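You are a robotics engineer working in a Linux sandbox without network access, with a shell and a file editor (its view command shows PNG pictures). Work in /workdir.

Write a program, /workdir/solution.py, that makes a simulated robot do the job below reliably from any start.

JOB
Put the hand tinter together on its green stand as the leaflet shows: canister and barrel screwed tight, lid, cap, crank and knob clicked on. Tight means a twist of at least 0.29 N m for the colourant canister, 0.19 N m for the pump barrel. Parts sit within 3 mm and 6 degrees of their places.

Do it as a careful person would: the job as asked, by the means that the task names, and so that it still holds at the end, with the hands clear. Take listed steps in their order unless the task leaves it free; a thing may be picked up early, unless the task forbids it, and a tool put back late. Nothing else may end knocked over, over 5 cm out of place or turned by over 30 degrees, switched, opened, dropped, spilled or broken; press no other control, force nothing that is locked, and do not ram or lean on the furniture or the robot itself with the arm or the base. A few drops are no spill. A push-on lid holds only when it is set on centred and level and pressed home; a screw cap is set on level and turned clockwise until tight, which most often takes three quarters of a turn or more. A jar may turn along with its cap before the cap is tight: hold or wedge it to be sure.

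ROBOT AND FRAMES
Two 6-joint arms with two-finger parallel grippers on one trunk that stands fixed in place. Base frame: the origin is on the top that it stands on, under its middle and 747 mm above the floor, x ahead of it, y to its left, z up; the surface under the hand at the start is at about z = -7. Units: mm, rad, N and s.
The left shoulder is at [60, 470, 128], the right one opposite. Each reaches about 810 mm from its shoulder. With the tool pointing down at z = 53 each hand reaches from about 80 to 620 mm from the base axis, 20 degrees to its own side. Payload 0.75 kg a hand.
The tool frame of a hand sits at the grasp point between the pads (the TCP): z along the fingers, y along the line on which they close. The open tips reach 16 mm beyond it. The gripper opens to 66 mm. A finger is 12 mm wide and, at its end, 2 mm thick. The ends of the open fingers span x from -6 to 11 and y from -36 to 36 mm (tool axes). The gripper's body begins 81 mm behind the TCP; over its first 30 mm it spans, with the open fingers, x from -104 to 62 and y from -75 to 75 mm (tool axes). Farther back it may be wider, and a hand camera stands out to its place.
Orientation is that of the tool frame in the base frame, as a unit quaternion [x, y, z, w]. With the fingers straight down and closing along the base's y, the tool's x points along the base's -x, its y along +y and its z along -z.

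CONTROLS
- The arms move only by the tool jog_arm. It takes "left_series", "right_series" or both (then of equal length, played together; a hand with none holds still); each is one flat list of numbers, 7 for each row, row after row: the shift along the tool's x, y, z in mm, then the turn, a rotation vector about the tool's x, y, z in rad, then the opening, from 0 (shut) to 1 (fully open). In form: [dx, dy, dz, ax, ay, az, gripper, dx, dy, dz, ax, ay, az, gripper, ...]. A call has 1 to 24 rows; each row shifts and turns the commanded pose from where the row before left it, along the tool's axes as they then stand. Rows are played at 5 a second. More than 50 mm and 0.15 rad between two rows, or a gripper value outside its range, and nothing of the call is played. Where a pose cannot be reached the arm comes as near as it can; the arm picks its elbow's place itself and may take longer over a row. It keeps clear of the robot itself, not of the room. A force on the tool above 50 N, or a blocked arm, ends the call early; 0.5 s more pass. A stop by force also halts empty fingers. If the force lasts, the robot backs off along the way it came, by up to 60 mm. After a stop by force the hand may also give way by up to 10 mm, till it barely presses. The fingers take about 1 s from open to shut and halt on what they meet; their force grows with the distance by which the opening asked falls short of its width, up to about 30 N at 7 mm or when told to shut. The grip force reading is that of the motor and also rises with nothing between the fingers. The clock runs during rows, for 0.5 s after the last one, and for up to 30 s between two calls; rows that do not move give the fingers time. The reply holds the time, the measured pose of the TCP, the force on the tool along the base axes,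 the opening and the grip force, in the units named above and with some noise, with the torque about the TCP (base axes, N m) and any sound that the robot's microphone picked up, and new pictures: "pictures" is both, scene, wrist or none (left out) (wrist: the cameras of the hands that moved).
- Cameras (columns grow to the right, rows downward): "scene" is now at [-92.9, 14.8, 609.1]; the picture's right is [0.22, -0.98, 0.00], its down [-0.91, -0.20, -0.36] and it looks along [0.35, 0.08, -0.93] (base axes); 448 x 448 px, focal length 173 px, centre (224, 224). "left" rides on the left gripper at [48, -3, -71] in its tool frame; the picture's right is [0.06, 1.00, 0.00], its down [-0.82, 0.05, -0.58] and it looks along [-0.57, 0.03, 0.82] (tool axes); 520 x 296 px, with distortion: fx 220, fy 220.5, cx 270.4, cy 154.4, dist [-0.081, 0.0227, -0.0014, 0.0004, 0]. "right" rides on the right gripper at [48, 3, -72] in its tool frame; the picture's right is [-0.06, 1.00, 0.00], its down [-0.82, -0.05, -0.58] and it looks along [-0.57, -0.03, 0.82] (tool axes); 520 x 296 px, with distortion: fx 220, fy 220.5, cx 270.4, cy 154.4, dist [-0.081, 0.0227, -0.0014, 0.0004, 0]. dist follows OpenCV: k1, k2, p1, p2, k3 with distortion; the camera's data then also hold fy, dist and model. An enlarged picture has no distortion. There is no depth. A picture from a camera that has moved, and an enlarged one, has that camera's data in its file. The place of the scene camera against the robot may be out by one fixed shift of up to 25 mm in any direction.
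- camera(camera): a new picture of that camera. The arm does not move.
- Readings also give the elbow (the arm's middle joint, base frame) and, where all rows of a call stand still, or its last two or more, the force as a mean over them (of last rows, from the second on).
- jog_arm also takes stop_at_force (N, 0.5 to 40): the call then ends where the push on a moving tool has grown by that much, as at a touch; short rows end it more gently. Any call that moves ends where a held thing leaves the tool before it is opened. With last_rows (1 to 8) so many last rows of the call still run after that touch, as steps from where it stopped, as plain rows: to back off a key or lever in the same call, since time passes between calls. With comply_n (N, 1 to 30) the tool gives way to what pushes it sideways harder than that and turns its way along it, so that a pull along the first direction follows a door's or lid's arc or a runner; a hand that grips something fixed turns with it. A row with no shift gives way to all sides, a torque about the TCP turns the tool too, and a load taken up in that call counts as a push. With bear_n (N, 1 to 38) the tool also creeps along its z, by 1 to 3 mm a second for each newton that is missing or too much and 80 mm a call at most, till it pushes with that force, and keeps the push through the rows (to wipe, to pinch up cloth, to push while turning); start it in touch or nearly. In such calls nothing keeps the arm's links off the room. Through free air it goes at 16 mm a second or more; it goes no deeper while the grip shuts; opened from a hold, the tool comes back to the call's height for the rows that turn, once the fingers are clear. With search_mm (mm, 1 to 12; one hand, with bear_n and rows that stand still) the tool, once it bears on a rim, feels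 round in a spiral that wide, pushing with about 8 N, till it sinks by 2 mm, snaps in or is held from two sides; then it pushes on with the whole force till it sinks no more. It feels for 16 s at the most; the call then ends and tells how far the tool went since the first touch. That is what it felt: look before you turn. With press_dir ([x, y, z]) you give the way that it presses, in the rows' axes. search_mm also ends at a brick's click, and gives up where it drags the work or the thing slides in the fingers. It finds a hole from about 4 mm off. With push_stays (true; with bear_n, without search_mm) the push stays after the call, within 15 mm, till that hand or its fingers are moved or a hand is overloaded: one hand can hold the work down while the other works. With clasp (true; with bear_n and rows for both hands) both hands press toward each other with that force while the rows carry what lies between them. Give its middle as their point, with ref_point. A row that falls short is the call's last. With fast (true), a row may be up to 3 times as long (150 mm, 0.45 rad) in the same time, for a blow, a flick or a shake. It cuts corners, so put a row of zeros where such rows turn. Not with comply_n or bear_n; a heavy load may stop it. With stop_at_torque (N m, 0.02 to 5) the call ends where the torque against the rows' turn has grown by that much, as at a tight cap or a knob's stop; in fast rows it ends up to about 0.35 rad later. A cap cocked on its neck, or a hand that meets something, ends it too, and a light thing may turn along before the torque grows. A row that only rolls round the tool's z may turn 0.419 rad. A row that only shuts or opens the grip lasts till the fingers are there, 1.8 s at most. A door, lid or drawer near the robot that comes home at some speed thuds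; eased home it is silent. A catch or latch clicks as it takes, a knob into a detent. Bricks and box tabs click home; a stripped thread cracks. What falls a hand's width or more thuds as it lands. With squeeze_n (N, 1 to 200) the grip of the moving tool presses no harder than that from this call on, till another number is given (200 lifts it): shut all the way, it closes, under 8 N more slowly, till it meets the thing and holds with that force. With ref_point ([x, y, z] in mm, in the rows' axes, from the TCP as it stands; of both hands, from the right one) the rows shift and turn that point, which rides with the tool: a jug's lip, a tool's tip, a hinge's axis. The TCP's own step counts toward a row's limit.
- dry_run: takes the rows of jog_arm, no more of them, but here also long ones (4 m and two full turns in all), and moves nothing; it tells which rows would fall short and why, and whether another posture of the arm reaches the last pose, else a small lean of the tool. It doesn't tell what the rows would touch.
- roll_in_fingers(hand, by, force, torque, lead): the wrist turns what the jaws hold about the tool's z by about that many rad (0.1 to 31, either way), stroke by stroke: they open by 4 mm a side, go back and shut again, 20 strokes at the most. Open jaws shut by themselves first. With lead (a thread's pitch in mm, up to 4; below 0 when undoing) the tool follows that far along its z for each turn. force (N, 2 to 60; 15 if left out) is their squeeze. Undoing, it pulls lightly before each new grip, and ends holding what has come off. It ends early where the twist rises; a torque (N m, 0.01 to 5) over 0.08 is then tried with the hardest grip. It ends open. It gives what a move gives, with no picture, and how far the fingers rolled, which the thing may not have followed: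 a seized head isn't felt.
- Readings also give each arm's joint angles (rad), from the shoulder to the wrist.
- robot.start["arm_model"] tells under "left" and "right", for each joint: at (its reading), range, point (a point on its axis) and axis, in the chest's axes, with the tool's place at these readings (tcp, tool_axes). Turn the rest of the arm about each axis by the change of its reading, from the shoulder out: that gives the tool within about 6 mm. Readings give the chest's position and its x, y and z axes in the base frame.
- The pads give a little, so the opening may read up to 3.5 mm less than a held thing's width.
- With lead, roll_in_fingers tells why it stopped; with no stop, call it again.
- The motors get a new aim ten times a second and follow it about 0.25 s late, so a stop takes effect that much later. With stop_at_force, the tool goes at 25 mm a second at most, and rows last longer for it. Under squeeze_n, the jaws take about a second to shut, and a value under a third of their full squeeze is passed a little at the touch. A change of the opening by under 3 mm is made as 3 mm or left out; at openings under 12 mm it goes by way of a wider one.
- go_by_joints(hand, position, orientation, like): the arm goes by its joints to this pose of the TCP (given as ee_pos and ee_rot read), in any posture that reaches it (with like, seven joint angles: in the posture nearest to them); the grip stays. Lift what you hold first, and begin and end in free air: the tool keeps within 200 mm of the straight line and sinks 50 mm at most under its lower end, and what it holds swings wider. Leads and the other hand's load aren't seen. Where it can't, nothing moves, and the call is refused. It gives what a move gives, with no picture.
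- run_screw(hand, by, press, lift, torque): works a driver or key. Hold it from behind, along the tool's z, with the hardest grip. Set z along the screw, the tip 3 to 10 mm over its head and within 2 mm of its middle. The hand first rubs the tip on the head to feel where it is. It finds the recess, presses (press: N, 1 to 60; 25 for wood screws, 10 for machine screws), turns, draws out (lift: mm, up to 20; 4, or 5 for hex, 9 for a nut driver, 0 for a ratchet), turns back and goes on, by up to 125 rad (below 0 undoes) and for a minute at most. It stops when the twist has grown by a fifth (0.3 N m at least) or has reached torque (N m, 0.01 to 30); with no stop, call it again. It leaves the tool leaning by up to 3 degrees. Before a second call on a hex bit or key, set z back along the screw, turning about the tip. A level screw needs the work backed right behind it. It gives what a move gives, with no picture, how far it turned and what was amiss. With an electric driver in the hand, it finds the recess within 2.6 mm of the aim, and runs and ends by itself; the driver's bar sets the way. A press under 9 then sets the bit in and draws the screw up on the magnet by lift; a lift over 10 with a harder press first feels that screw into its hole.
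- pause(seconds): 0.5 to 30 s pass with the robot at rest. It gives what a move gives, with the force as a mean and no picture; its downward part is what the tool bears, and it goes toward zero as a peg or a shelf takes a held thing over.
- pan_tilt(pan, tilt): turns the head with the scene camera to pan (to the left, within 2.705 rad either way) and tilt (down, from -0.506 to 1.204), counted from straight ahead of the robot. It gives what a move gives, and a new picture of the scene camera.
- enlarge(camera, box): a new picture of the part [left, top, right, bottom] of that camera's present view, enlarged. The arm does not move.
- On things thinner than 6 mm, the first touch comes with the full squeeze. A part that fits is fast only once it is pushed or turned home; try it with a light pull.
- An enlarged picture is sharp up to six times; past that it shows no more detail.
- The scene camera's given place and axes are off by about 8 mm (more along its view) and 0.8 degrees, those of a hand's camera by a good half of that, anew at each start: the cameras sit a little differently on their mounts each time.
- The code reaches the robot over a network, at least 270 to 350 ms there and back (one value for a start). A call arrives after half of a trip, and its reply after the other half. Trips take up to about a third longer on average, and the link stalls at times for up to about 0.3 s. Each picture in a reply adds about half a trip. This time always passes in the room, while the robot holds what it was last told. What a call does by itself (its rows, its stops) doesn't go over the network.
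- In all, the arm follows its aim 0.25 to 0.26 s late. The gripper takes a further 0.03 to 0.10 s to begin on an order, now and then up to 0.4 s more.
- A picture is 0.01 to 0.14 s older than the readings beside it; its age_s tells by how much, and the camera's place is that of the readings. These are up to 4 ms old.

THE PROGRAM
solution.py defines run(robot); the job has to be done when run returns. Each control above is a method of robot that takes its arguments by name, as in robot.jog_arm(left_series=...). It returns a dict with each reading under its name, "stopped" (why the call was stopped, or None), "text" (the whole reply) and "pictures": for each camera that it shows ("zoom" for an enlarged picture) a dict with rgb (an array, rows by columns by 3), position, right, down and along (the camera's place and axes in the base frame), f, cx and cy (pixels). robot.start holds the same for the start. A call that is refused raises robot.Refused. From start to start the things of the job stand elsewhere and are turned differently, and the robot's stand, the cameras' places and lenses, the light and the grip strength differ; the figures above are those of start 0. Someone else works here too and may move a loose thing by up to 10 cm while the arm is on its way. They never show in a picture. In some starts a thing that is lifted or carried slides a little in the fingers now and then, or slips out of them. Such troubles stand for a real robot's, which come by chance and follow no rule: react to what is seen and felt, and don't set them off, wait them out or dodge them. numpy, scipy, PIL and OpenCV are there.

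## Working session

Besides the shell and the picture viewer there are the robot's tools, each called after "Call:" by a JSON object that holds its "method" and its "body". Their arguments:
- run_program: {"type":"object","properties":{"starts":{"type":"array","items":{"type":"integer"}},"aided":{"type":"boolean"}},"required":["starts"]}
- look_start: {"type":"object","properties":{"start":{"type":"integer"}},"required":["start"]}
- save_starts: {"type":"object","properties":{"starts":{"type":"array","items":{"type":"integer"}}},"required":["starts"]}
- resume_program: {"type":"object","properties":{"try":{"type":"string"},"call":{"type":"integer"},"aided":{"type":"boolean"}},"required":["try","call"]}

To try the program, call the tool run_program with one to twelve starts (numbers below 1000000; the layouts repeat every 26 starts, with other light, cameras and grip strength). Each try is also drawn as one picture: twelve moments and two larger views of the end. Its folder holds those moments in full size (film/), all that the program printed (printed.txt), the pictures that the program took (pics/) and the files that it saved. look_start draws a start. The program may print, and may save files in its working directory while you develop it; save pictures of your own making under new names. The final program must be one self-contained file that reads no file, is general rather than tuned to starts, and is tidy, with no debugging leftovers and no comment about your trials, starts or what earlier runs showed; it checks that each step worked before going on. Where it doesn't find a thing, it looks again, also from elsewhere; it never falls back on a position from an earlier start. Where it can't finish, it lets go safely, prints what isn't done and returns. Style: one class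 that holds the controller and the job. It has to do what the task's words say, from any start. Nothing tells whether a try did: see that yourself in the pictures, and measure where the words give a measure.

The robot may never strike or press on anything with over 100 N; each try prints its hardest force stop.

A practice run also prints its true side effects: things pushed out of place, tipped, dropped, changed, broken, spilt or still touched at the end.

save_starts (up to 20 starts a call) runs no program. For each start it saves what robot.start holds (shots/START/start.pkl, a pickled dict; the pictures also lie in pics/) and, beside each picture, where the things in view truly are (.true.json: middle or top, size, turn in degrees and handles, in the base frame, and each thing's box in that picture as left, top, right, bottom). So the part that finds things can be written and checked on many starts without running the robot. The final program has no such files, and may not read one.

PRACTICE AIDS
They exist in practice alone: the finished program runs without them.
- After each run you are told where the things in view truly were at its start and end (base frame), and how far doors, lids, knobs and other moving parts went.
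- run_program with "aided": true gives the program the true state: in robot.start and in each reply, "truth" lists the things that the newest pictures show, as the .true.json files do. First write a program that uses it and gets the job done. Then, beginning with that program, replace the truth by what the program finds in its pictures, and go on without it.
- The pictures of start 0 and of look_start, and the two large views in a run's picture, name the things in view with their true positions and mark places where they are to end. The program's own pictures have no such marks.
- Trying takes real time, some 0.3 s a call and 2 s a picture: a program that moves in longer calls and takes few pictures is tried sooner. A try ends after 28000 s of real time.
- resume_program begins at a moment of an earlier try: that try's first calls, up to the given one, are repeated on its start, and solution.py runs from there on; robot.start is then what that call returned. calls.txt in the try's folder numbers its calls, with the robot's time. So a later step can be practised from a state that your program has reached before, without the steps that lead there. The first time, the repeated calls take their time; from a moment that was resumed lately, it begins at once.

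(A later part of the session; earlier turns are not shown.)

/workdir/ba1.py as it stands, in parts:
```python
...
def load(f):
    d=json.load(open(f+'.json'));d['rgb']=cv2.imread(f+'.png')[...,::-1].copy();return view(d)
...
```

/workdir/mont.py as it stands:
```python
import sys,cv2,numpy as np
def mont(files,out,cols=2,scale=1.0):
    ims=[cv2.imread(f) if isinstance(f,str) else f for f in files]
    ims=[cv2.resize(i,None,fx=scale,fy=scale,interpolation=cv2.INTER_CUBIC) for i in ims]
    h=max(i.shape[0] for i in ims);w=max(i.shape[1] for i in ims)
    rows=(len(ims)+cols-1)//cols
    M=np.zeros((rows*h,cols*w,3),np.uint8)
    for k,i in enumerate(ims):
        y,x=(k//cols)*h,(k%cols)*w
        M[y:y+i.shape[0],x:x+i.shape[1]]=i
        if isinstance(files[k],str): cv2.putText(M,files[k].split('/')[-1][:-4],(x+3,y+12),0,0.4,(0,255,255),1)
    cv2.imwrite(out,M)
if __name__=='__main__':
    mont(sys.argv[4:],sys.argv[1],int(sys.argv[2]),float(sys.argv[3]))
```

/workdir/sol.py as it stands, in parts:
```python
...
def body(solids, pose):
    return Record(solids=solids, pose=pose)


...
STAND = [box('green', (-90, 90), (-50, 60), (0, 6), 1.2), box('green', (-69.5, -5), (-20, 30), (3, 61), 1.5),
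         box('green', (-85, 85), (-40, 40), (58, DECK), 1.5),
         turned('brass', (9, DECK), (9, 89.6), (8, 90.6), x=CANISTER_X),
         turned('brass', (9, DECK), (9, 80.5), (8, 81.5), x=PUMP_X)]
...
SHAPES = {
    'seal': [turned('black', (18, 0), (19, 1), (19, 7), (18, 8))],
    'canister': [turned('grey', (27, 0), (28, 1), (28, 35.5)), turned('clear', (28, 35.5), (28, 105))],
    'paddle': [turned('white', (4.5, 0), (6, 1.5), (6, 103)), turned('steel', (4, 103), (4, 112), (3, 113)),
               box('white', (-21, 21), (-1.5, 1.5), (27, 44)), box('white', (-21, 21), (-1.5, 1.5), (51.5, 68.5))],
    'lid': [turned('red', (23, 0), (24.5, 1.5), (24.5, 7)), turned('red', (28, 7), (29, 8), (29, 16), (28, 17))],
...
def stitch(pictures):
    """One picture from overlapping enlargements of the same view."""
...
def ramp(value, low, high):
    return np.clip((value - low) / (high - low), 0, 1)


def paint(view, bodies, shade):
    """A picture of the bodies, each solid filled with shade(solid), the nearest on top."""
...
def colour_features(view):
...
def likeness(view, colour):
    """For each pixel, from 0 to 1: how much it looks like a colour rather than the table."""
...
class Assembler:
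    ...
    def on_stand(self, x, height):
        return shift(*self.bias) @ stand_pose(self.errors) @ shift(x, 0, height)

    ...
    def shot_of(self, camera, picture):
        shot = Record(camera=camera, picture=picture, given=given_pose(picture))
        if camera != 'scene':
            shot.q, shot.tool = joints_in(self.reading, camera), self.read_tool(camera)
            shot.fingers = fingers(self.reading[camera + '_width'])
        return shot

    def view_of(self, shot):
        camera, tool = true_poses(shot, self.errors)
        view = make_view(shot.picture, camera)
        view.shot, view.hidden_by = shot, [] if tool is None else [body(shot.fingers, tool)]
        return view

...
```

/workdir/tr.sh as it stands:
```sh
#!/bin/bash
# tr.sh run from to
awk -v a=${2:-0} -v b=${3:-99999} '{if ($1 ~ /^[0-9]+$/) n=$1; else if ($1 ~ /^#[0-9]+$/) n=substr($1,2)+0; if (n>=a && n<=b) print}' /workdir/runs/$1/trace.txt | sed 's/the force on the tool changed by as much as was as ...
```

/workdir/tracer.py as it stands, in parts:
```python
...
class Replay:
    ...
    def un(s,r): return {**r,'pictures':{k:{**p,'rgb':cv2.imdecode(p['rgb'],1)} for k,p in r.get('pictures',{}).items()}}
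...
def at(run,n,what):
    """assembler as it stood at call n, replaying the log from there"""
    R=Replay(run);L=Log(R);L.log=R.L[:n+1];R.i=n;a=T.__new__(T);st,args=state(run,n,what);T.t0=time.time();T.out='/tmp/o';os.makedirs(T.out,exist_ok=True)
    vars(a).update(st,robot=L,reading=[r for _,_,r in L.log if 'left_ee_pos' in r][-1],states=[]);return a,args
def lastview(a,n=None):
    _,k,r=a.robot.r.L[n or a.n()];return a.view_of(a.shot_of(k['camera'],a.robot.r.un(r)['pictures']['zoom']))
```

```bash
cd /workdir && grep -E "^[a-zA-Z]" runs/053_start*/trace.txt; ./tr.sh 053_start23 | sed -n '/STEP barrel/,$p' | cut -c1-170 | head -70
```

```text
runs/053_start14/trace.txt:crank: it slipped out of the fingers
runs/053_start14/trace.txt:plunger: it does not go in
runs/053_start15/trace.txt:seal: it slipped out of the fingers
runs/053_start15/trace.txt:seal: it slipped out of the fingers
runs/053_start16/trace.txt:crank: the fingers met something
runs/053_start18/trace.txt:crank: it does not sit on its place
runs/053_start20/trace.txt:valve: it does not go in
runs/053_start20/trace.txt:valve: the grip missed
runs/053_start23/trace.txt:barrel: no hand can get at it
runs/053_start23/trace.txt:barrel: no hand can get at it
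runs/053_start23/trace.txt:barrel: no hand can get at it
runs/053_start23/trace.txt:barrel: no hand can get at it
runs/053_start23/trace.txt:barrel: no hand can get at it
runs/053_start23/trace.txt:barrel: no hand can get at it
runs/053_start23/trace.txt:Giving up: the barrel could not be fitted. Not done: barrel, plunger, cap, collar, knob.
runs/053_start25/trace.txt:seal: it slipped out of the fingers
 402 t726 STEP barrel 838s
 402 t726 plan NONE
 408 t741 look barrel r0.93 moved [ 1.8 1. -0.4] tilt 93 sunk -0.5
 408 t741 plan NONE
 411 t746 look barrel r1.06 moved [-0.8 0.3 0.1] tilt 92 sunk -0.4
 411 t746 plan NONE
barrel: no hand can get at it
 412 t750 STEP barrel 859s
 412 t750 search barrel
 420 t758 survey scene {'barrel': 1.18, 'plunger': 1.02, 'cap': 0.98, 'collar': 1.06, 'knob': 1.07}
 420 t758 plan NONE
 424 t778 look barrel r1.14 moved [ 0.3 1.2 -0.6] tilt 93 sunk -0.6
 424 t778 plan NONE
 427 t785 look barrel r1.09 moved [-0.3 -0.6 0.6] tilt 93 sunk -0.1
 427 t785 plan NONE
barrel: no hand can get at it
 428 t788 STEP barrel 896s
 428 t788 search barrel
 436 t798 survey scene {'barrel': 1.19, 'plunger': 1.03, 'cap': 0.97, 'collar': 1.07, 'knob': 1.07}
 436 t798 plan NONE
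 440 t818 look barrel r1.15 moved [-0.6 1.2 -0.3] tilt 93 sunk -0.4
 440 t818 plan NONE
 443 t824 look barrel r1.10 moved [ 1.2 -0.6 0.3] tilt 92 sunk -0.1
 443 t824 plan NONE
barrel: no hand can get at it
 444 t828 STEP barrel 940s
 444 t828 search barrel
 452 t838 survey scene {'barrel': 1.18, 'plunger': 1.05, 'cap': 0.97, 'collar': 1.07, 'knob': 1.07}
 452 t838 plan NONE
 456 t858 look barrel r1.05 moved [ 0.4 0.8 -0.2] tilt 93 sunk -0.3
 456 t858 plan NONE
 459 t865 look barrel r1.04 moved [ 0.3 -0.1 -0.2] tilt 92 sunk -0.5
 459 t865 plan NONE
barrel: no hand can get at it
 460 t869 STEP barrel 980s
 460 t869 search barrel
 468 t878 survey scene {'barrel': 1.19, 'plunger': 1.05, 'cap': 0.97, 'collar': 1.07, 'knob': 1.07}
 468 t878 plan NONE
 472 t899 look barrel r1.12 moved [ 0.5 -0.6 -0.3] tilt 93 sunk -0.4
 472 t899 plan NONE
 475 t907 look barrel r1.06 moved [-0.2 1.4 -0. ] tilt 93 sunk -0.4
 475 t907 plan NONE
barrel: no hand can get at it
 476 t910 STEP barrel 1016s
 476 t910 search barrel
 484 t920 survey scene {'barrel': None, 'plunger': 1.03, 'cap': 0.98, 'collar': 1.07, 'knob': 1.07}
 499 t920 survey scene {'barrel': None, 'plunger': 1.02, 'cap': 0.97, 'collar': 1.04, 'knob': 1.08}
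 503 t951 survey left {'barrel': None}
 506 t957 survey left {'barrel': None}
 510 t964 survey left {'barrel': None}
 516 t982 survey left {'barrel': None}
 519 t990 survey left {'barrel': None}
 523 t1001 survey left {'barrel': None}
 529 t1022 survey left {'barrel': None}
 535 t1041 survey left {'barrel': 0.69}
 535 t1041 plan right via [120. -30.] z1.0 -19.1 4.1s
 #536 right hand would fall short: row 1 (row 1: the arm would meet the robot's body; short by 303.0 mm and 1.239 rad; another posture of the arm reaches th F None Tz 0 w
 545 t1072 survey right {'barrel': None}
 545 t1072 look barrel LOST
 545 t1072 search barrel
 555 t1085 survey scene {'barrel': None, 'plunger': 1.04, 'cap': 0.98, 'collar': 1.08, 'knob': 1.07}
 570 t1085 survey scene {'barrel': None, 'plunger': 1.0, 'cap': 0.97, 'collar': 1.03, 'knob': 1.08}
 575 t1122 survey left {'barrel': None}
 578 t1127 survey left {'barrel': None}
 581 t1132 survey left {'barrel': None}
 586 t1146 survey left {'barrel': 0.58}
 593 t1162 survey left {'barrel': None}
 593 t1162 look barrel LOST
 593 t1162 search barrel
 603 t1176 survey scene {'barrel': None, 'plunger': 1.02, 'cap': 0.97, 'collar': 1.07, 'knob': 1.07}
```

```bash
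cd /workdir && ls runs/052_start15/pics | sed -n 60,140p | grep png | tr '\n' ' '; ls runs/053_start23/v05*
```

```text
087_zoom.png 091_zoom.png 1000_zoom.png 1007_zoom.png 1012_zoom.png 1015_zoom.png 1019_zoom.png 1023_zoom.png 1026_zoom.png 1031_zoom.png 1035_zoom.png 1040_zoom.png 1044_zoom.png 1051_zoom.png 1055_zoom.png 1059_zoom.png 1064_zoom.png 1070_zoom.png 1072_zoom.png 1073_zoom.png 1074_zoom.png 1075_zoom.png 1076_zoom.png 1077_zoom.png 1078_zoom.png 1079_zoom.png 1080_zoom.png 1081_zoom.png 1082_zoom.png 1083_zoom.png 1084_zoom.png 1085_zoom.png 1086_zoom.png 1087_zoom.png 1088_zoom.png 1089_zoom.png 1090_zoom.png 1091_zoom.png 1092_zoom.png 1098_zoom.png 1104_zoom.png runs/053_start23/v0503_survey.jpg
runs/053_start23/v0506_survey.jpg
runs/053_start23/v0510_survey.jpg
runs/053_start23/v0516_survey.jpg
runs/053_start23/v0519_survey.jpg
runs/053_start23/v0523_survey.jpg
runs/053_start23/v0529_survey.jpg
runs/053_start23/v0535_survey.jpg
runs/053_start23/v0545_look.jpg
runs/053_start23/v0545_survey.jpg
runs/053_start23/v0555_survey.jpg
runs/053_start23/v0570_survey.jpg
runs/053_start23/v0575_survey.jpg
runs/053_start23/v0578_survey.jpg
runs/053_start23/v0581_survey.jpg
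runs/053_start23/v0586_survey.jpg
runs/053_start23/v0593_look.jpg
runs/053_start23/v0593_survey.jpg
```

```bash
cd /workdir; python3 mont.py /tmp/m.jpg 4 0.75 runs/052_start15/pics/{087,091,093,094,095,114,118,121,125}_zoom.png runs/053_start23/v0408_look.jpg runs/053_start23/v0411_look.jpg runs/053_start23/v0424_look.jpg
```

```text
[ WARN:0@0.019] global loadsave.cpp:275 findDecoder imread_('runs/052_start15/pics/093_zoom.png'): can't open/read file: check file path/integrity
[ WARN:0@0.019] global loadsave.cpp:275 findDecoder imread_('runs/052_start15/pics/094_zoom.png'): can't open/read file: check file path/integrity
[ WARN:0@0.019] global loadsave.cpp:275 findDecoder imread_('runs/052_start15/pics/095_zoom.png'): can't open/read file: check file path/integrity
[ WARN:0@0.032] global loadsave.cpp:275 findDecoder imread_('runs/052_start15/pics/121_zoom.png'): can't open/read file: check file path/integrity
Traceback (most recent call last):
  File "/workdir/mont.py", line 14, in <module>
    mont(sys.argv[4:],sys.argv[1],int(sys.argv[2]),float(sys.argv[3]))
    ~~~~^^^^^^^^^^^^^^^^^^^^^^^^^^^^^^^^^^^^^^^^^^^^^^^^^^^^^^^^^^^^^^
  File "/workdir/mont.py", line 4, in mont
    ims=[cv2.resize(i,None,fx=scale,fy=scale,interpolation=cv2.INTER_CUBIC) for i in ims]
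         ~~~~~~~~~~^^^^^^^^^^^^^^^^^^^^^^^^^^^^^^^^^^^^^^^^^^^^^^^^^^^^^^^^
cv2.error: OpenCV(4.12.0) /io/opencv/modules/imgproc/src/resize.cpp:4208: error: (-215:Assertion failed) !ssize.empty() in function 'resize'
```

View /tmp/m.jpg

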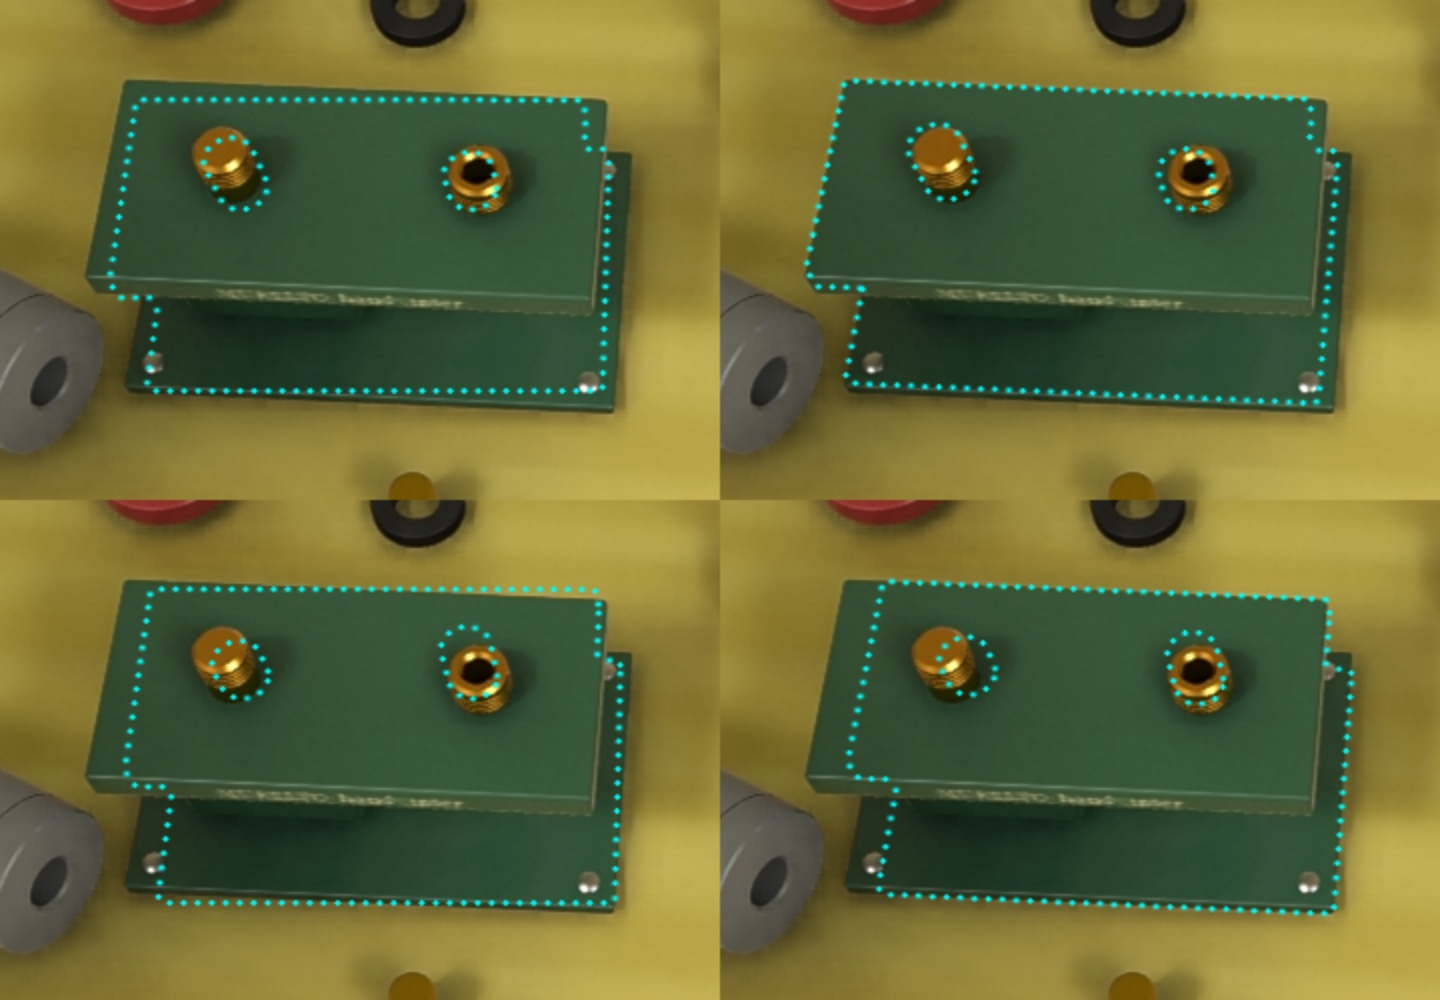

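```bash
cd /workdir && ls runs/052_start15/pics | grep png | sort -n | sed -n 20,75p | tr '\n' ' '; F=$(ls runs/052_start15/pics | grep png | sort -n | awk -F_ '($1>=85 && $1<=99) || ($1>=118 && $1<=140)' | sed 's#^#runs/052_start15/pics/#' | head -9); python3 mont.py /tmp/m.jpg 4 0.75 $F runs/053_start23/v0408_look.jpg runs/053_start23/v0411_look.jpg runs/053_start23/v0424_look.jpg; cat runs/052_start15/pics/091_zoom.json
```

```text
040_zoom.png 044_zoom.png 050_zoom.png 053_zoom.png 061_zoom.png 065_zoom.png 067_zoom.png 073_zoom.png 076_zoom.png 078_zoom.png 087_zoom.png 091_zoom.png 112_zoom.png 114_zoom.png 115_zoom.png 116_zoom.png 117_zoom.png 118_zoom.png 119_zoom.png 120_zoom.png 122_zoom.png 123_zoom.png 124_zoom.png 125_zoom.png 126_zoom.png 127_zoom.png 128_zoom.png 129_zoom.png 130_zoom.png 131_zoom.png 132_zoom.png 133_zoom.png 134_zoom.png 135_zoom.png 139_zoom.png 144_zoom.png 147_zoom.png 151_zoom.png 156_zoom.png 161_zoom.png 162_zoom.png 163_zoom.png 164_zoom.png 165_zoom.png 166_zoom.png 167_zoom.png 169_zoom.png 170_zoom.png 171_zoom.png 172_zoom.png 173_zoom.png 174_zoom.png 175_zoom.png 176_zoom.png 177_zoom.png 178_zoom.png {"position": [219.4, 464.9, 131.1], "right": [0.4286, 0.9034, 0.0172], "down": [0.6978, -0.3429, 0.6289], "along": [0.574, -0.2576, -0.7773], "f": 340.1, "cx": 247.3, "cy": 254.2, "age_s": 0.127}
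```

View /tmp/m.jpg

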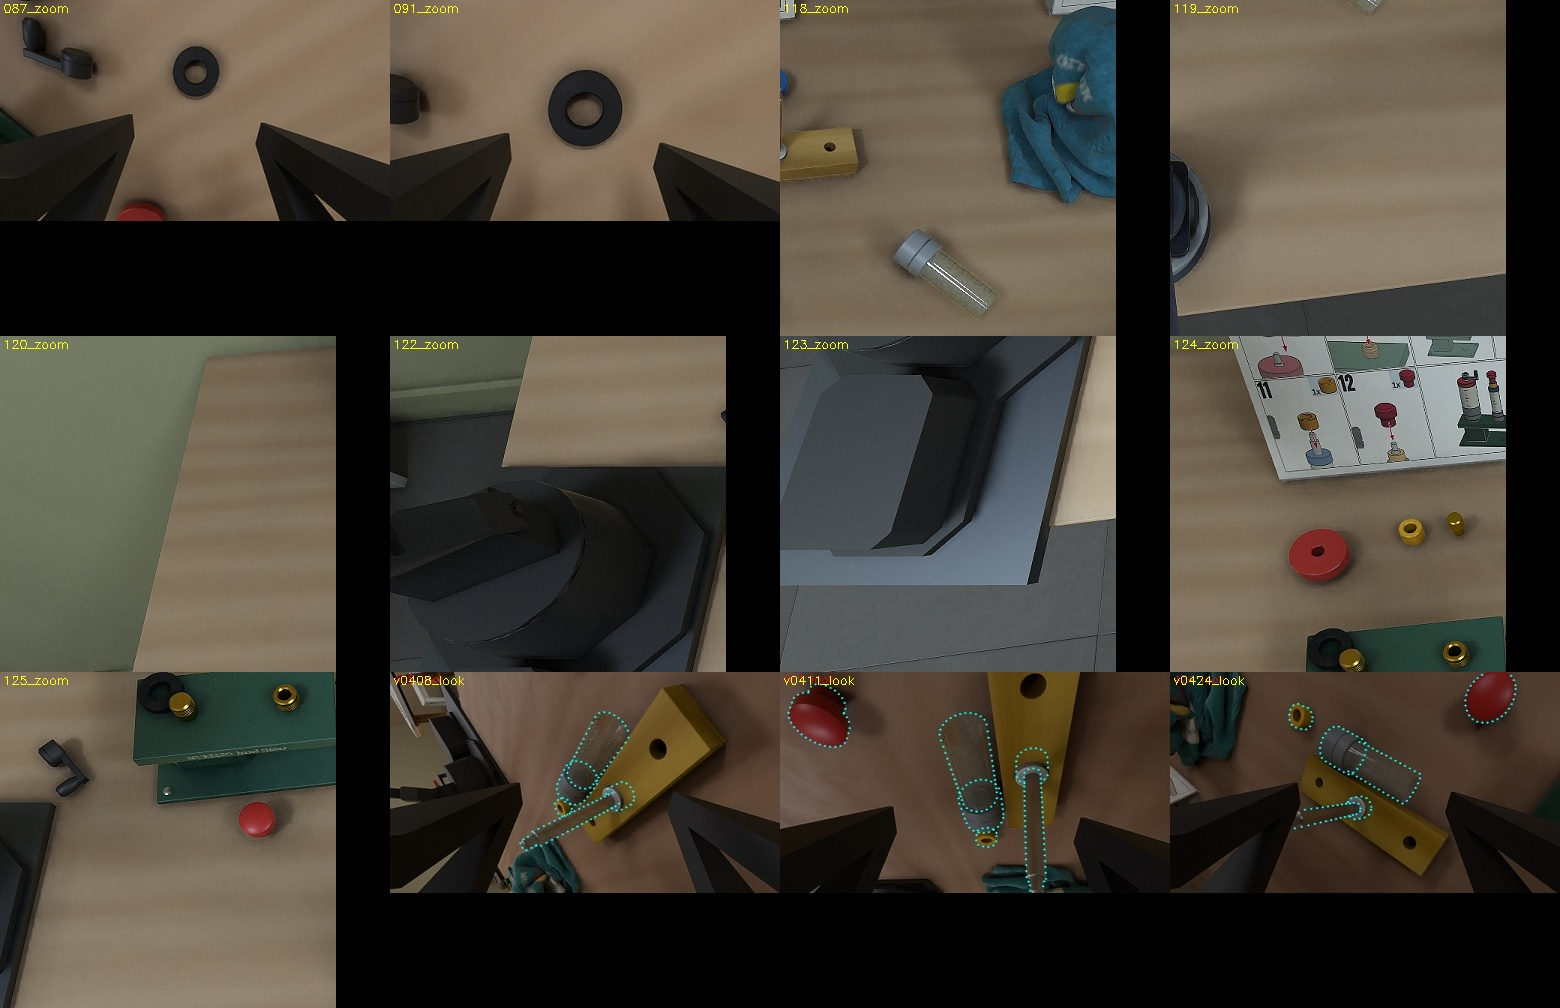

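```bash
cd /workdir && ./tr.sh 053_start18 | sed -n '/STEP crank/,/STEP valve/p' | cut -c1-190; F=$(ls runs/052_start18/pics | grep png | sort -n | awk -F_ '($1>=300 && $1<=440)' | sed 's#^#runs/052_start18/pics/#' | head -24); python3 mont.py /tmp/m.jpg 5 0.6 $F
```

```text
 291 t569 STEP crank 647s
 291 t569 search crank
 298 t574 survey scene {'crank': None, 'valve': 1.06, 'barrel': 0.72, 'plunger': 0.92, 'cap': 0.97, 'collar': 0.98, 'knob': 1.06}
 313 t574 survey scene {'crank': None, 'valve': 1.07, 'barrel': 0.71, 'plunger': 0.95, 'cap': 0.99, 'collar': 0.99, 'knob': 1.05}
 316 t618 survey left {'crank': 0.86}
 316 t618 plan left direct -15.9 0.2s
 322 t630 look crank r0.74 moved [ 1.4 0.7 -0.1] tilt 90 sunk -0.5
 326 t634 look crank r0.71 moved [ 0.1 -1.3 0.2] tilt 90 sunk -0.4
 335 t648 take left score -3.7 slant 40 site 14 w 20.7 [268.4 311.9 18. ]
 335 t648 slow route 1.7
 339 t659 load r0.52 sh0.77 [-0.2 0.3 0.1] [ 0.3 -3. -2.6]
 339 t659 base s0.98 sh0.53 [-0.8 -1.1 0.7]
 344 t667 settle 2 [ 0.1 -0.5 -4.7] [ 1.7 -1.4 -5.5]
 352 t678 lower 8 [-39.5 -1.1 196.1] ok F [3.2, 2.2, 13.1]
 356 t683 base s0.87 sh0.86 [-0.5 -0.4 1.2]
 356 t683 inspect False r1.07 s0.93 sh1.00 [ 0.9 -0.5 -0.4] [ 0.2 -0.4 4.6] T [18. -5.] yaw4 tilt0 foot197
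 360 t691 base s0.74 sh0.87 [-1.2 0.9 -0.3]
 360 t691 inspect False r1.02 s0.89 sh1.00 [ 3.6 1.7 -1.5] [0.4 0.3 3.9] T [19. -4.] yaw4 tilt0 foot197
crank: it does not sit on its place
 361 t696 STEP crank 806s
 362 t696 base s0.77 sh0.87 [-1.2 1.8 -0.6]
 362 t696 inspect False r1.02 s0.88 sh1.00 [ 4.6 2.2 -2.9] [ 0.3 -0. 4. ] T [20. -4.] yaw4 tilt0 foot197
 365 t702 base s0.68 sh0.88 [-1.3 0.6 0. ]
 365 t702 inspect False r0.93 s0.83 sh1.00 [ 0.6 -0.2 1.1] [0.5 2.4 3.9] T [19. -4.] yaw4 tilt0 foot197
 370 t710 look crank r0.84 moved [ 1.3 -0.9 -0.2] tilt 1 sunk 198.3
 374 t714 look crank r0.97 moved [-0.3 -0.4 -0.1] tilt 1 sunk 198.1
 383 t729 take left score 9.3 slant 0 site 10 w 20.9 [196.5 235.1 216.6]
 385 t730 load r1.11 sh0.54 [-0.9 -0.2 0.1] [ 0. -0.9 0. ]
 385 t730 base s0.88 sh0.73 [-0.7 -0.7 1.1]
 389 t737 settle 1 [ 0.4 0.3 -6. ] [ 0.6 -1.4 -5.8]
 397 t747 lower 8 [-39. 0.5 196.7] ok F [-0.5, -1.8, 11.7]
 401 t752 base s0.89 sh0.95 [-0.6 -0.3 0.9]
 401 t752 inspect True r0.97 s0.81 sh1.00 [ 1.2 0.4 -0.1] [ 0. 0.1 -0.7] T [18. -4.] yaw-1 tilt0 foot197
 411 t766 settle 5 [ 0.1 0. -5.3] [ 0.8 -1.1 -5. ]
 #413 heard: snap F [0.2, 1.8, 15.6] Tz 0.0 w 11.3 {'bear_n': 15}
 415 t772 STEP valve 898s
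```

View /tmp/m.jpg

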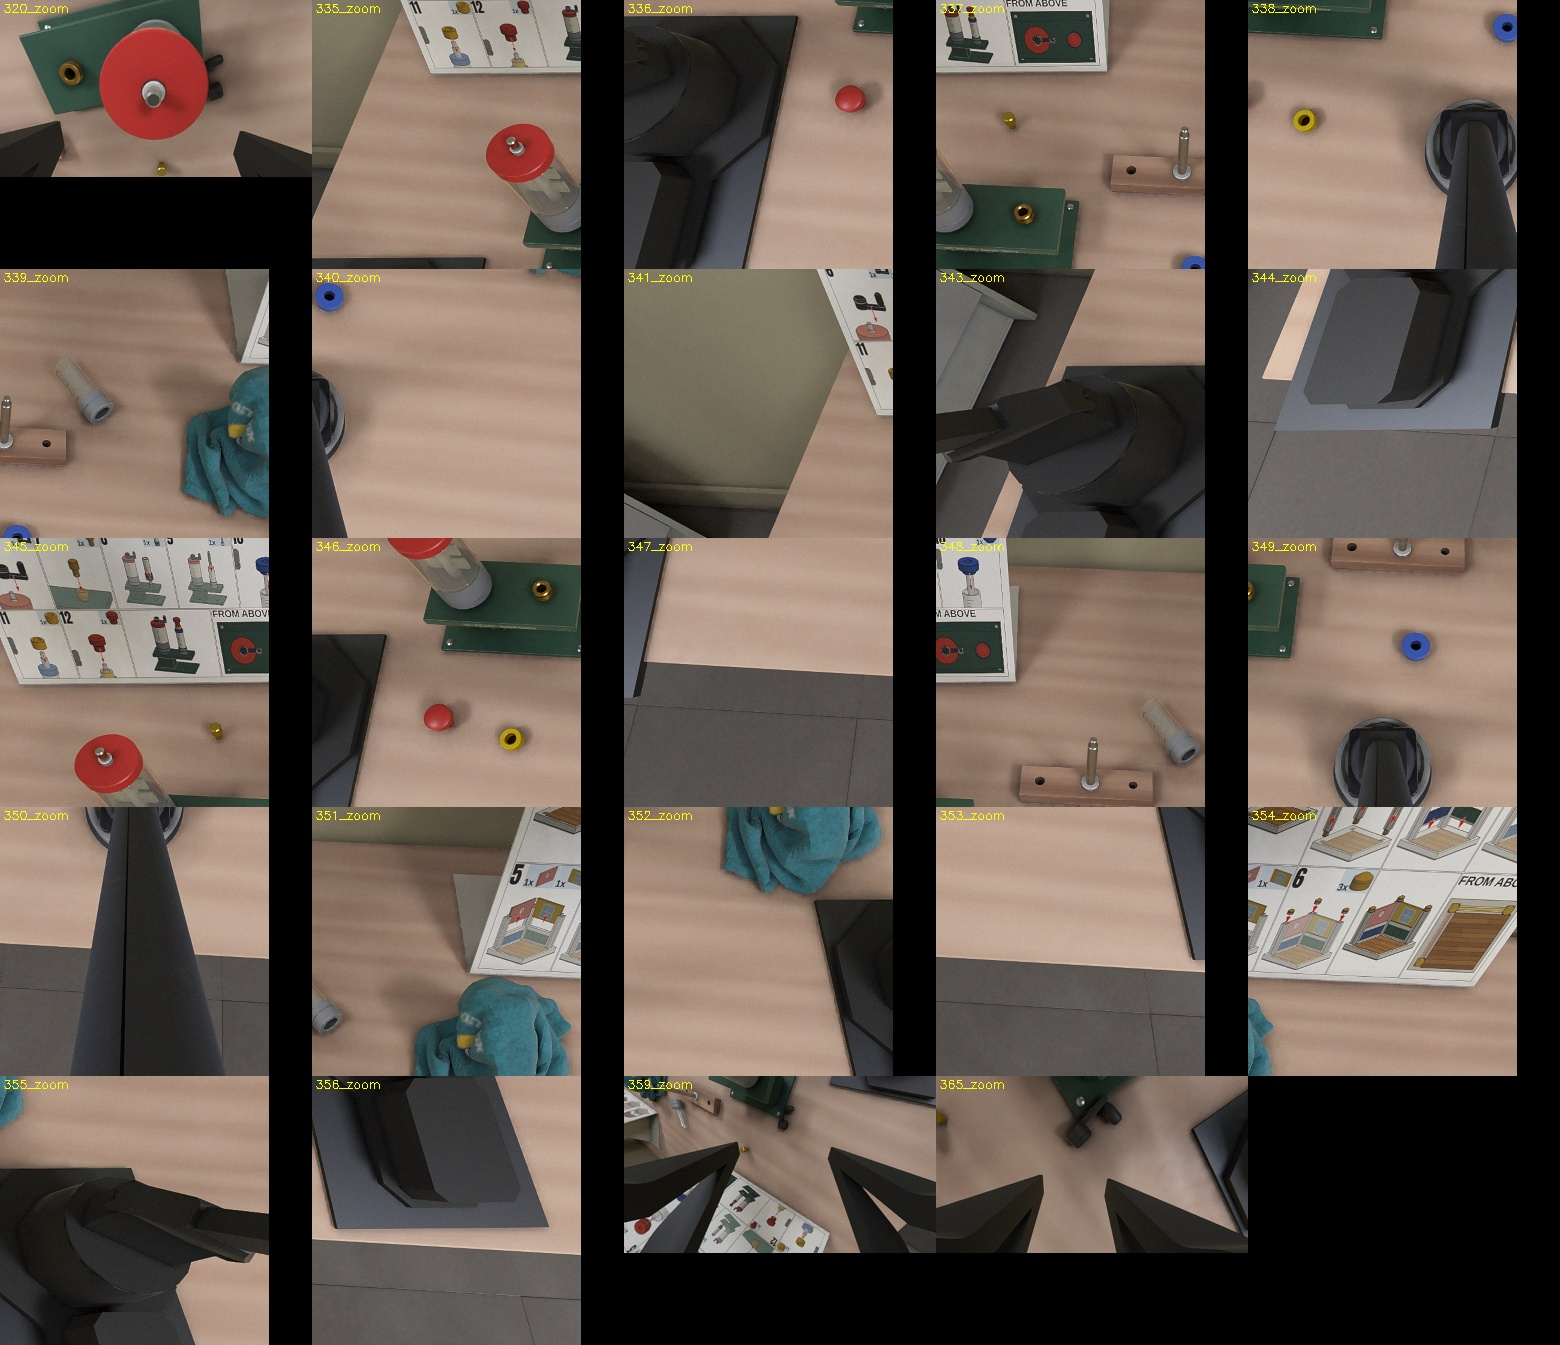

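```bash
cd /workdir && F=$(ls runs/052_start18/pics | grep png | sort -n | awk -F_ '($1>365 && $1<=470)' | sed 's#^#runs/052_start18/pics/#' | head -6); python3 mont.py /tmp/m.jpg 3 1 $F runs/053_start18/v0339_load.jpg runs/053_start18/v0356_inspect.jpg; for r in runs/05[013]_start*; do echo -n "${r:5} "; sed -n '/STEP crank/,/STEP valve/p' $r/trace.txt | grep -E "take left|load|inspect|snap" | tail -4 | sed -E 's/.*take left.*(slant [0-9]+).*/\1/; s/.*load (r[0-9.]+).*\] (\[.*\])/\1 \2/; s/.*inspect (True|False).*\] \[.* ([-0-9.]+) *\] T.*(yaw[-0-9]+).*/\1 \2 \3/; s/.*snap.*(bear_n.: [0-9]+).*/snapP/; s/.*heard: snap.*/SNAP-IN-HAND/' | tr '\n' ' ' | tr -s ' ' | cut -c1-120; echo; done
```

```text
050_start32 slant 0 r1.03 [0.2 0.5 1.2] True 0.1 yaw1 snapP 

050_start55 slant 40 r0.87 [ 0.3 -3.5 -0.5] True 1.7 yaw2 snapP 

050_start57 slant 0 r1.11 [ 0.2 -0.2 0.3] True -0.3 yaw-0 snapP 

050_start58 r1.07 [0.3 0.5 1. ] True 0.7 yaw1 False -0.2 yaw1 snapP 

050_start59 slant 40 r0.92 [ 0.2 -0.5 0.1] True 0. yaw-1 snapP 

050_start60 r0.91 [-0.2 4.6 0.3] slant 40 r0.88 [-0.3 -0.1 -0.4] SNAP-IN-HAND 

050_start61 slant 70 r0.97 [-0.3 2.3 -0.1] True -2.2 yaw-1 snapP 

050_start62 slant 40 r0.90 [-0. -0.4 -0.9] True 0.3 yaw0 snapP 

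050_start63 
050_start64 slant 0 r1.07 [0.2 0.1 0.7] True -0.3 yaw0 snapP 

050_start78 slant 40 r0.73 [0.1 6.8 1.6] True 1.5 yaw1 snapP 

050_start90 slant 0 r1.10 [ 0.5 -0.4 1.1] True -0.4 yaw0 snapP 

051_start104 slant 40 r0.85 [0.4 2.1 0.2] True 1. yaw-0 snapP 

051_start79 slant 40 r0.95 [-0.3 -0.1 -0.4] True 0.7 yaw-1 snapP 

051_start80 slant 48 r0.85 [ 0. -0.1 0.9] True -2.2 yaw-0 snapP 

051_start81 
051_start82 slant 40 r0.99 [-0. 0.3 0.1] True -0.7 yaw-0 snapP 

051_start83 slant 70 r0.88 [-0.5 1.9 1.3] True -2.4 yaw-3 snapP 

051_start84 slant 40 r0.93 [ 0.3 -0.1 0.3] True -2.1 yaw-0 snapP 

051_start85 slant 40 r0.94 [ 0.1 -0.2 0.2] True 0.1 yaw-1 snapP 

051_start86 slant 40 r0.89 [-0.1 0.4 -1.2] True -0.5 yaw-1 snapP 

051_start87 slant 70 r0.95 [-0.2 2.6 0.6] True -2.6 yaw-2 snapP 

051_start88 slant 40 r0.84 [-0.5 -0.5 -0.1] True 1.7 yaw1 snapP 

051_start89 slant 40 r0.87 [-0.3 -0.4 0. ] True 0.8 yaw-0 snapP 

053_start14 slant 70 r0.83 [ 0. 0.1 -0.6] True 0. yaw1 snapP 

053_start15 slant 40 r0.86 [-0.4 -0.4 0.5] True 0.2 yaw-1 snapP 

053_start16 slant 40 r0.94 [ 0.1 0.8 -0.4] True -0. yaw-0 snapP 

053_start18 slant 0 r1.11 [ 0. -0.9 0. ] True -0.7 yaw-1 snapP 

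053_start20 r1.00 [0.2 0.1 0.3] slant 0 r0.85 [ 0.5 1. -1. ] SNAP-IN-HAND 

053_start23 slant 0 r1.10 [0.4 0.3 0.9] True -0. yaw0 snapP 

053_start25 slant 70 r1.02 [0.6 0.5 0.3] True -1.7 yaw-1 snapP 
```

View /tmp/m.jpg

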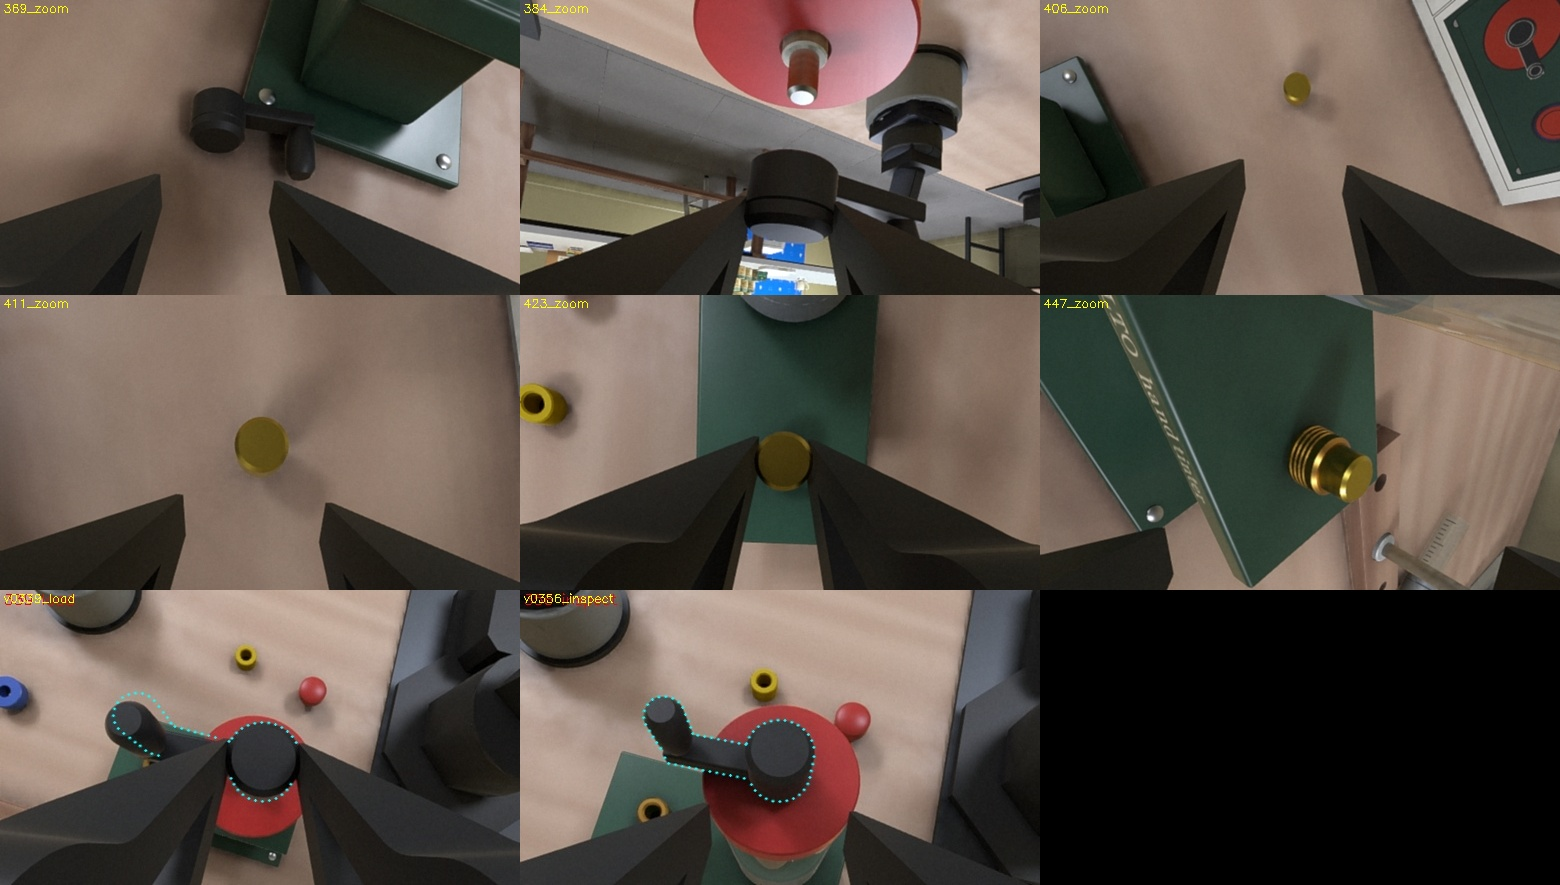

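```bash
cd /workdir && cat > t21.py <<'E'
# black things vs the green stand: hue/sat and mean likeness
from tracer import *
seen=set()
for d in sorted(glob.glob('runs/'+sys.argv[1]),reverse=True):
    run=d[5:]
    if not os.path.exists(d+'/states.pkl') or run[4:] in seen or run=='051_start81': continue
    seen.add(run[4:])
    S=pickle.load(open(d+'/states.pkl','rb'));x=[x for x in S if x[1]=='step']
    if not x or x[0][0]<30: continue
    a,_=at(run,x[0][0],'step');L=a.robot.r.L
    tiles=[a.robot.r.un(r)['pictures']['zoom'] for n,k,r in L[:14] if n=='enlarge' and k['camera']=='scene'][:6]
    v=a.view_of(a.shot_of('scene',stitch(tiles)));out=[]
    def stat(v,b,tag,minus=()):
        c=colour_features(v);m=cv2.erode(paint(v,[b],lambda s:int(s.colour in('green','black'))),np.ones((5,5)))>0
        m&=cv2.dilate(paint(v,[*minus,*v.hidden_by],lambda s:1),np.ones((5,5)))==0
        k=likeness(v,'black');g=ramp(abs((c.hue-145+180)%360-180),54,42)
        if m.any(): out.append('%s %.2f>%.2f>%.2f'%(tag,k[m].mean(),(k*(1-g*ramp(c.saturation,.15,.3)))[m].mean(),(k*(1-g*ramp(c.saturation,.08,.2)))[m].mean()))
    stat(v,a.mounted['stand'],'stand')
    for n in('seal','crank'):
        if n in a.loose: stat(v,a.loose[n],n)
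    x=[x for x in S if x[1]=='inspect' and x[2][0]=='seal']
    if x:
        a,_=at(run,x[-1][0],'inspect');v=lastview(a,x[-1][0]+1);s=body(SHAPES['seal'],a.on_stand(-40,70))
        stat(v,a.mounted['stand'],'| stand',[s]);stat(v,s,'seal',[body(STAND[3:4],a.on_stand(0,0))])
    print(run[9:],*out,flush=True)
E
./py t21.py '05[013]_start*'
```

```text
25 stand 0.93>0.30>0.04 seal 0.89>0.89>0.89 crank 0.91>0.91>0.91 | stand 0.40>0.04>0.00 seal 1.00>1.00>0.99
23 stand 0.18>0.00>0.00 seal 0.88>0.88>0.88 crank 0.98>0.98>0.98 | stand 0.03>0.00>0.00 seal 0.99>0.99>0.99
20 stand 0.93>0.21>0.04 seal 0.81>0.81>0.81 crank 0.98>0.98>0.98 | stand 0.77>0.38>0.19 seal 1.00>1.00>1.00
18 stand 0.67>0.10>0.01 seal 0.90>0.90>0.90 | stand 0.22>0.01>0.00 seal 0.99>0.99>0.99
16 stand 0.79>0.18>0.02 seal 0.86>0.86>0.86 crank 0.94>0.94>0.94 | stand 0.43>0.10>0.02 seal 0.99>0.98>0.96
15 stand 0.20>0.00>0.00 seal 0.89>0.89>0.86 crank 0.83>0.83>0.82 | stand 0.11>0.01>0.01 seal 0.95>0.90>0.88
14 stand 0.62>0.04>0.00 seal 0.81>0.81>0.81 crank 1.00>1.00>1.00 | stand 0.14>0.01>0.00 seal 1.00>1.00>1.00
89 stand 0.16>0.00>0.00 seal 0.93>0.93>0.90 crank 0.97>0.97>0.96 | stand 0.25>0.00>0.00 seal 1.00>1.00>0.99
88 stand 0.68>0.36>0.07 seal 0.79>0.79>0.79 crank 0.83>0.83>0.83 | stand 0.18>0.13>0.06 seal 0.98>0.98>0.98
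87 stand 0.38>0.01>0.00 seal 0.87>0.87>0.87 crank 0.57>0.53>0.52 | stand 0.04>0.00>0.00 seal 0.91>0.91>0.90
86 stand 0.70>0.09>0.03 seal 0.75>0.75>0.75 crank 0.93>0.92>0.91 | stand 0.18>0.01>0.00 seal 1.00>1.00>1.00
85 stand 0.57>0.01>0.00 seal 0.91>0.91>0.91 crank 1.00>1.00>1.00 | stand 0.46>0.11>0.10 seal 1.00>0.99>0.98
84 stand 0.95>0.62>0.12 seal 0.86>0.86>0.86 crank 0.89>0.89>0.89 | stand 0.93>0.28>0.01 seal 1.00>1.00>1.00
83 stand 0.97>0.44>0.05 seal 0.95>0.95>0.95 crank 0.99>0.99>0.99 | stand 0.79>0.55>0.12 seal 0.99>0.99>0.99
82 stand 0.80>0.14>0.02 seal 0.80>0.80>0.80 crank 1.00>1.00>1.00 | stand 0.51>0.13>0.00 seal 1.00>0.99>0.99
80 stand 0.77>0.03>0.02 seal 0.81>0.81>0.81 crank 1.00>1.00>1.00 | stand 0.76>0.11>0.06 seal 1.00>1.00>1.00
79 stand 0.27>0.01>0.00 seal 0.83>0.83>0.83 crank 0.82>0.82>0.82 | stand 0.03>0.01>0.00 seal 0.96>0.96>0.96
104 stand 0.46>0.04>0.00 seal 0.88>0.88>0.88 crank 0.89>0.89>0.89 | stand 0.42>0.09>0.00 seal 1.00>1.00>1.00
90 stand 0.62>0.03>0.01 seal 0.89>0.89>0.89 crank 0.95>0.95>0.95 | stand 0.58>0.00>0.00 seal 0.99>0.98>0.95
78 stand 0.92>0.54>0.10 seal 0.84>0.84>0.84 crank 0.98>0.98>0.98 | stand 0.79>0.49>0.10 seal 0.97>0.97>0.97
64 stand 0.92>0.07>0.02 seal 0.87>0.87>0.87 crank 0.99>0.99>0.99 | stand 0.93>0.03>0.00 seal 1.00>1.00>1.00
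63 stand 0.31>0.01>0.00 seal 0.91>0.91>0.91 crank 0.92>0.92>0.92
62 stand 0.83>0.09>0.02 seal 0.82>0.82>0.82 crank 0.99>0.99>0.99 | stand 0.25>0.04>0.01 seal 0.99>0.99>0.99
61 stand 0.59>0.01>0.00 seal 0.89>0.89>0.89 crank 0.74>0.55>0.55 | stand 0.23>0.01>0.00 seal 0.99>0.99>0.99
60 stand 0.50>0.01>0.00 seal 0.82>0.82>0.82 crank 0.95>0.91>0.88 | stand 0.09>0.00>0.00 seal 1.00>1.00>0.99
59 stand 0.88>0.10>0.03 seal 0.89>0.89>0.89 crank 1.00>1.00>1.00 | stand 0.77>0.12>0.03 seal 1.00>1.00>1.00
58 stand 0.39>0.01>0.00 seal 0.91>0.90>0.90 crank 0.90>0.90>0.90 | stand 0.34>0.00>0.00 seal 0.99>0.98>0.96
57 stand 0.35>0.02>0.00 seal 0.92>0.92>0.92 crank 0.99>0.99>0.99 | stand 0.10>0.03>0.01 seal 0.98>0.98>0.98
55 stand 0.59>0.11>0.01 seal 0.86>0.86>0.86 crank 0.98>0.98>0.98 | stand 0.05>0.02>0.00 seal 0.95>0.95>0.95
32 stand 0.30>0.01>0.01 seal 0.89>0.88>0.88 crank 0.87>0.87>0.87 | stand 0.14>0.00>0.00 seal 1.00>0.98>0.93
```

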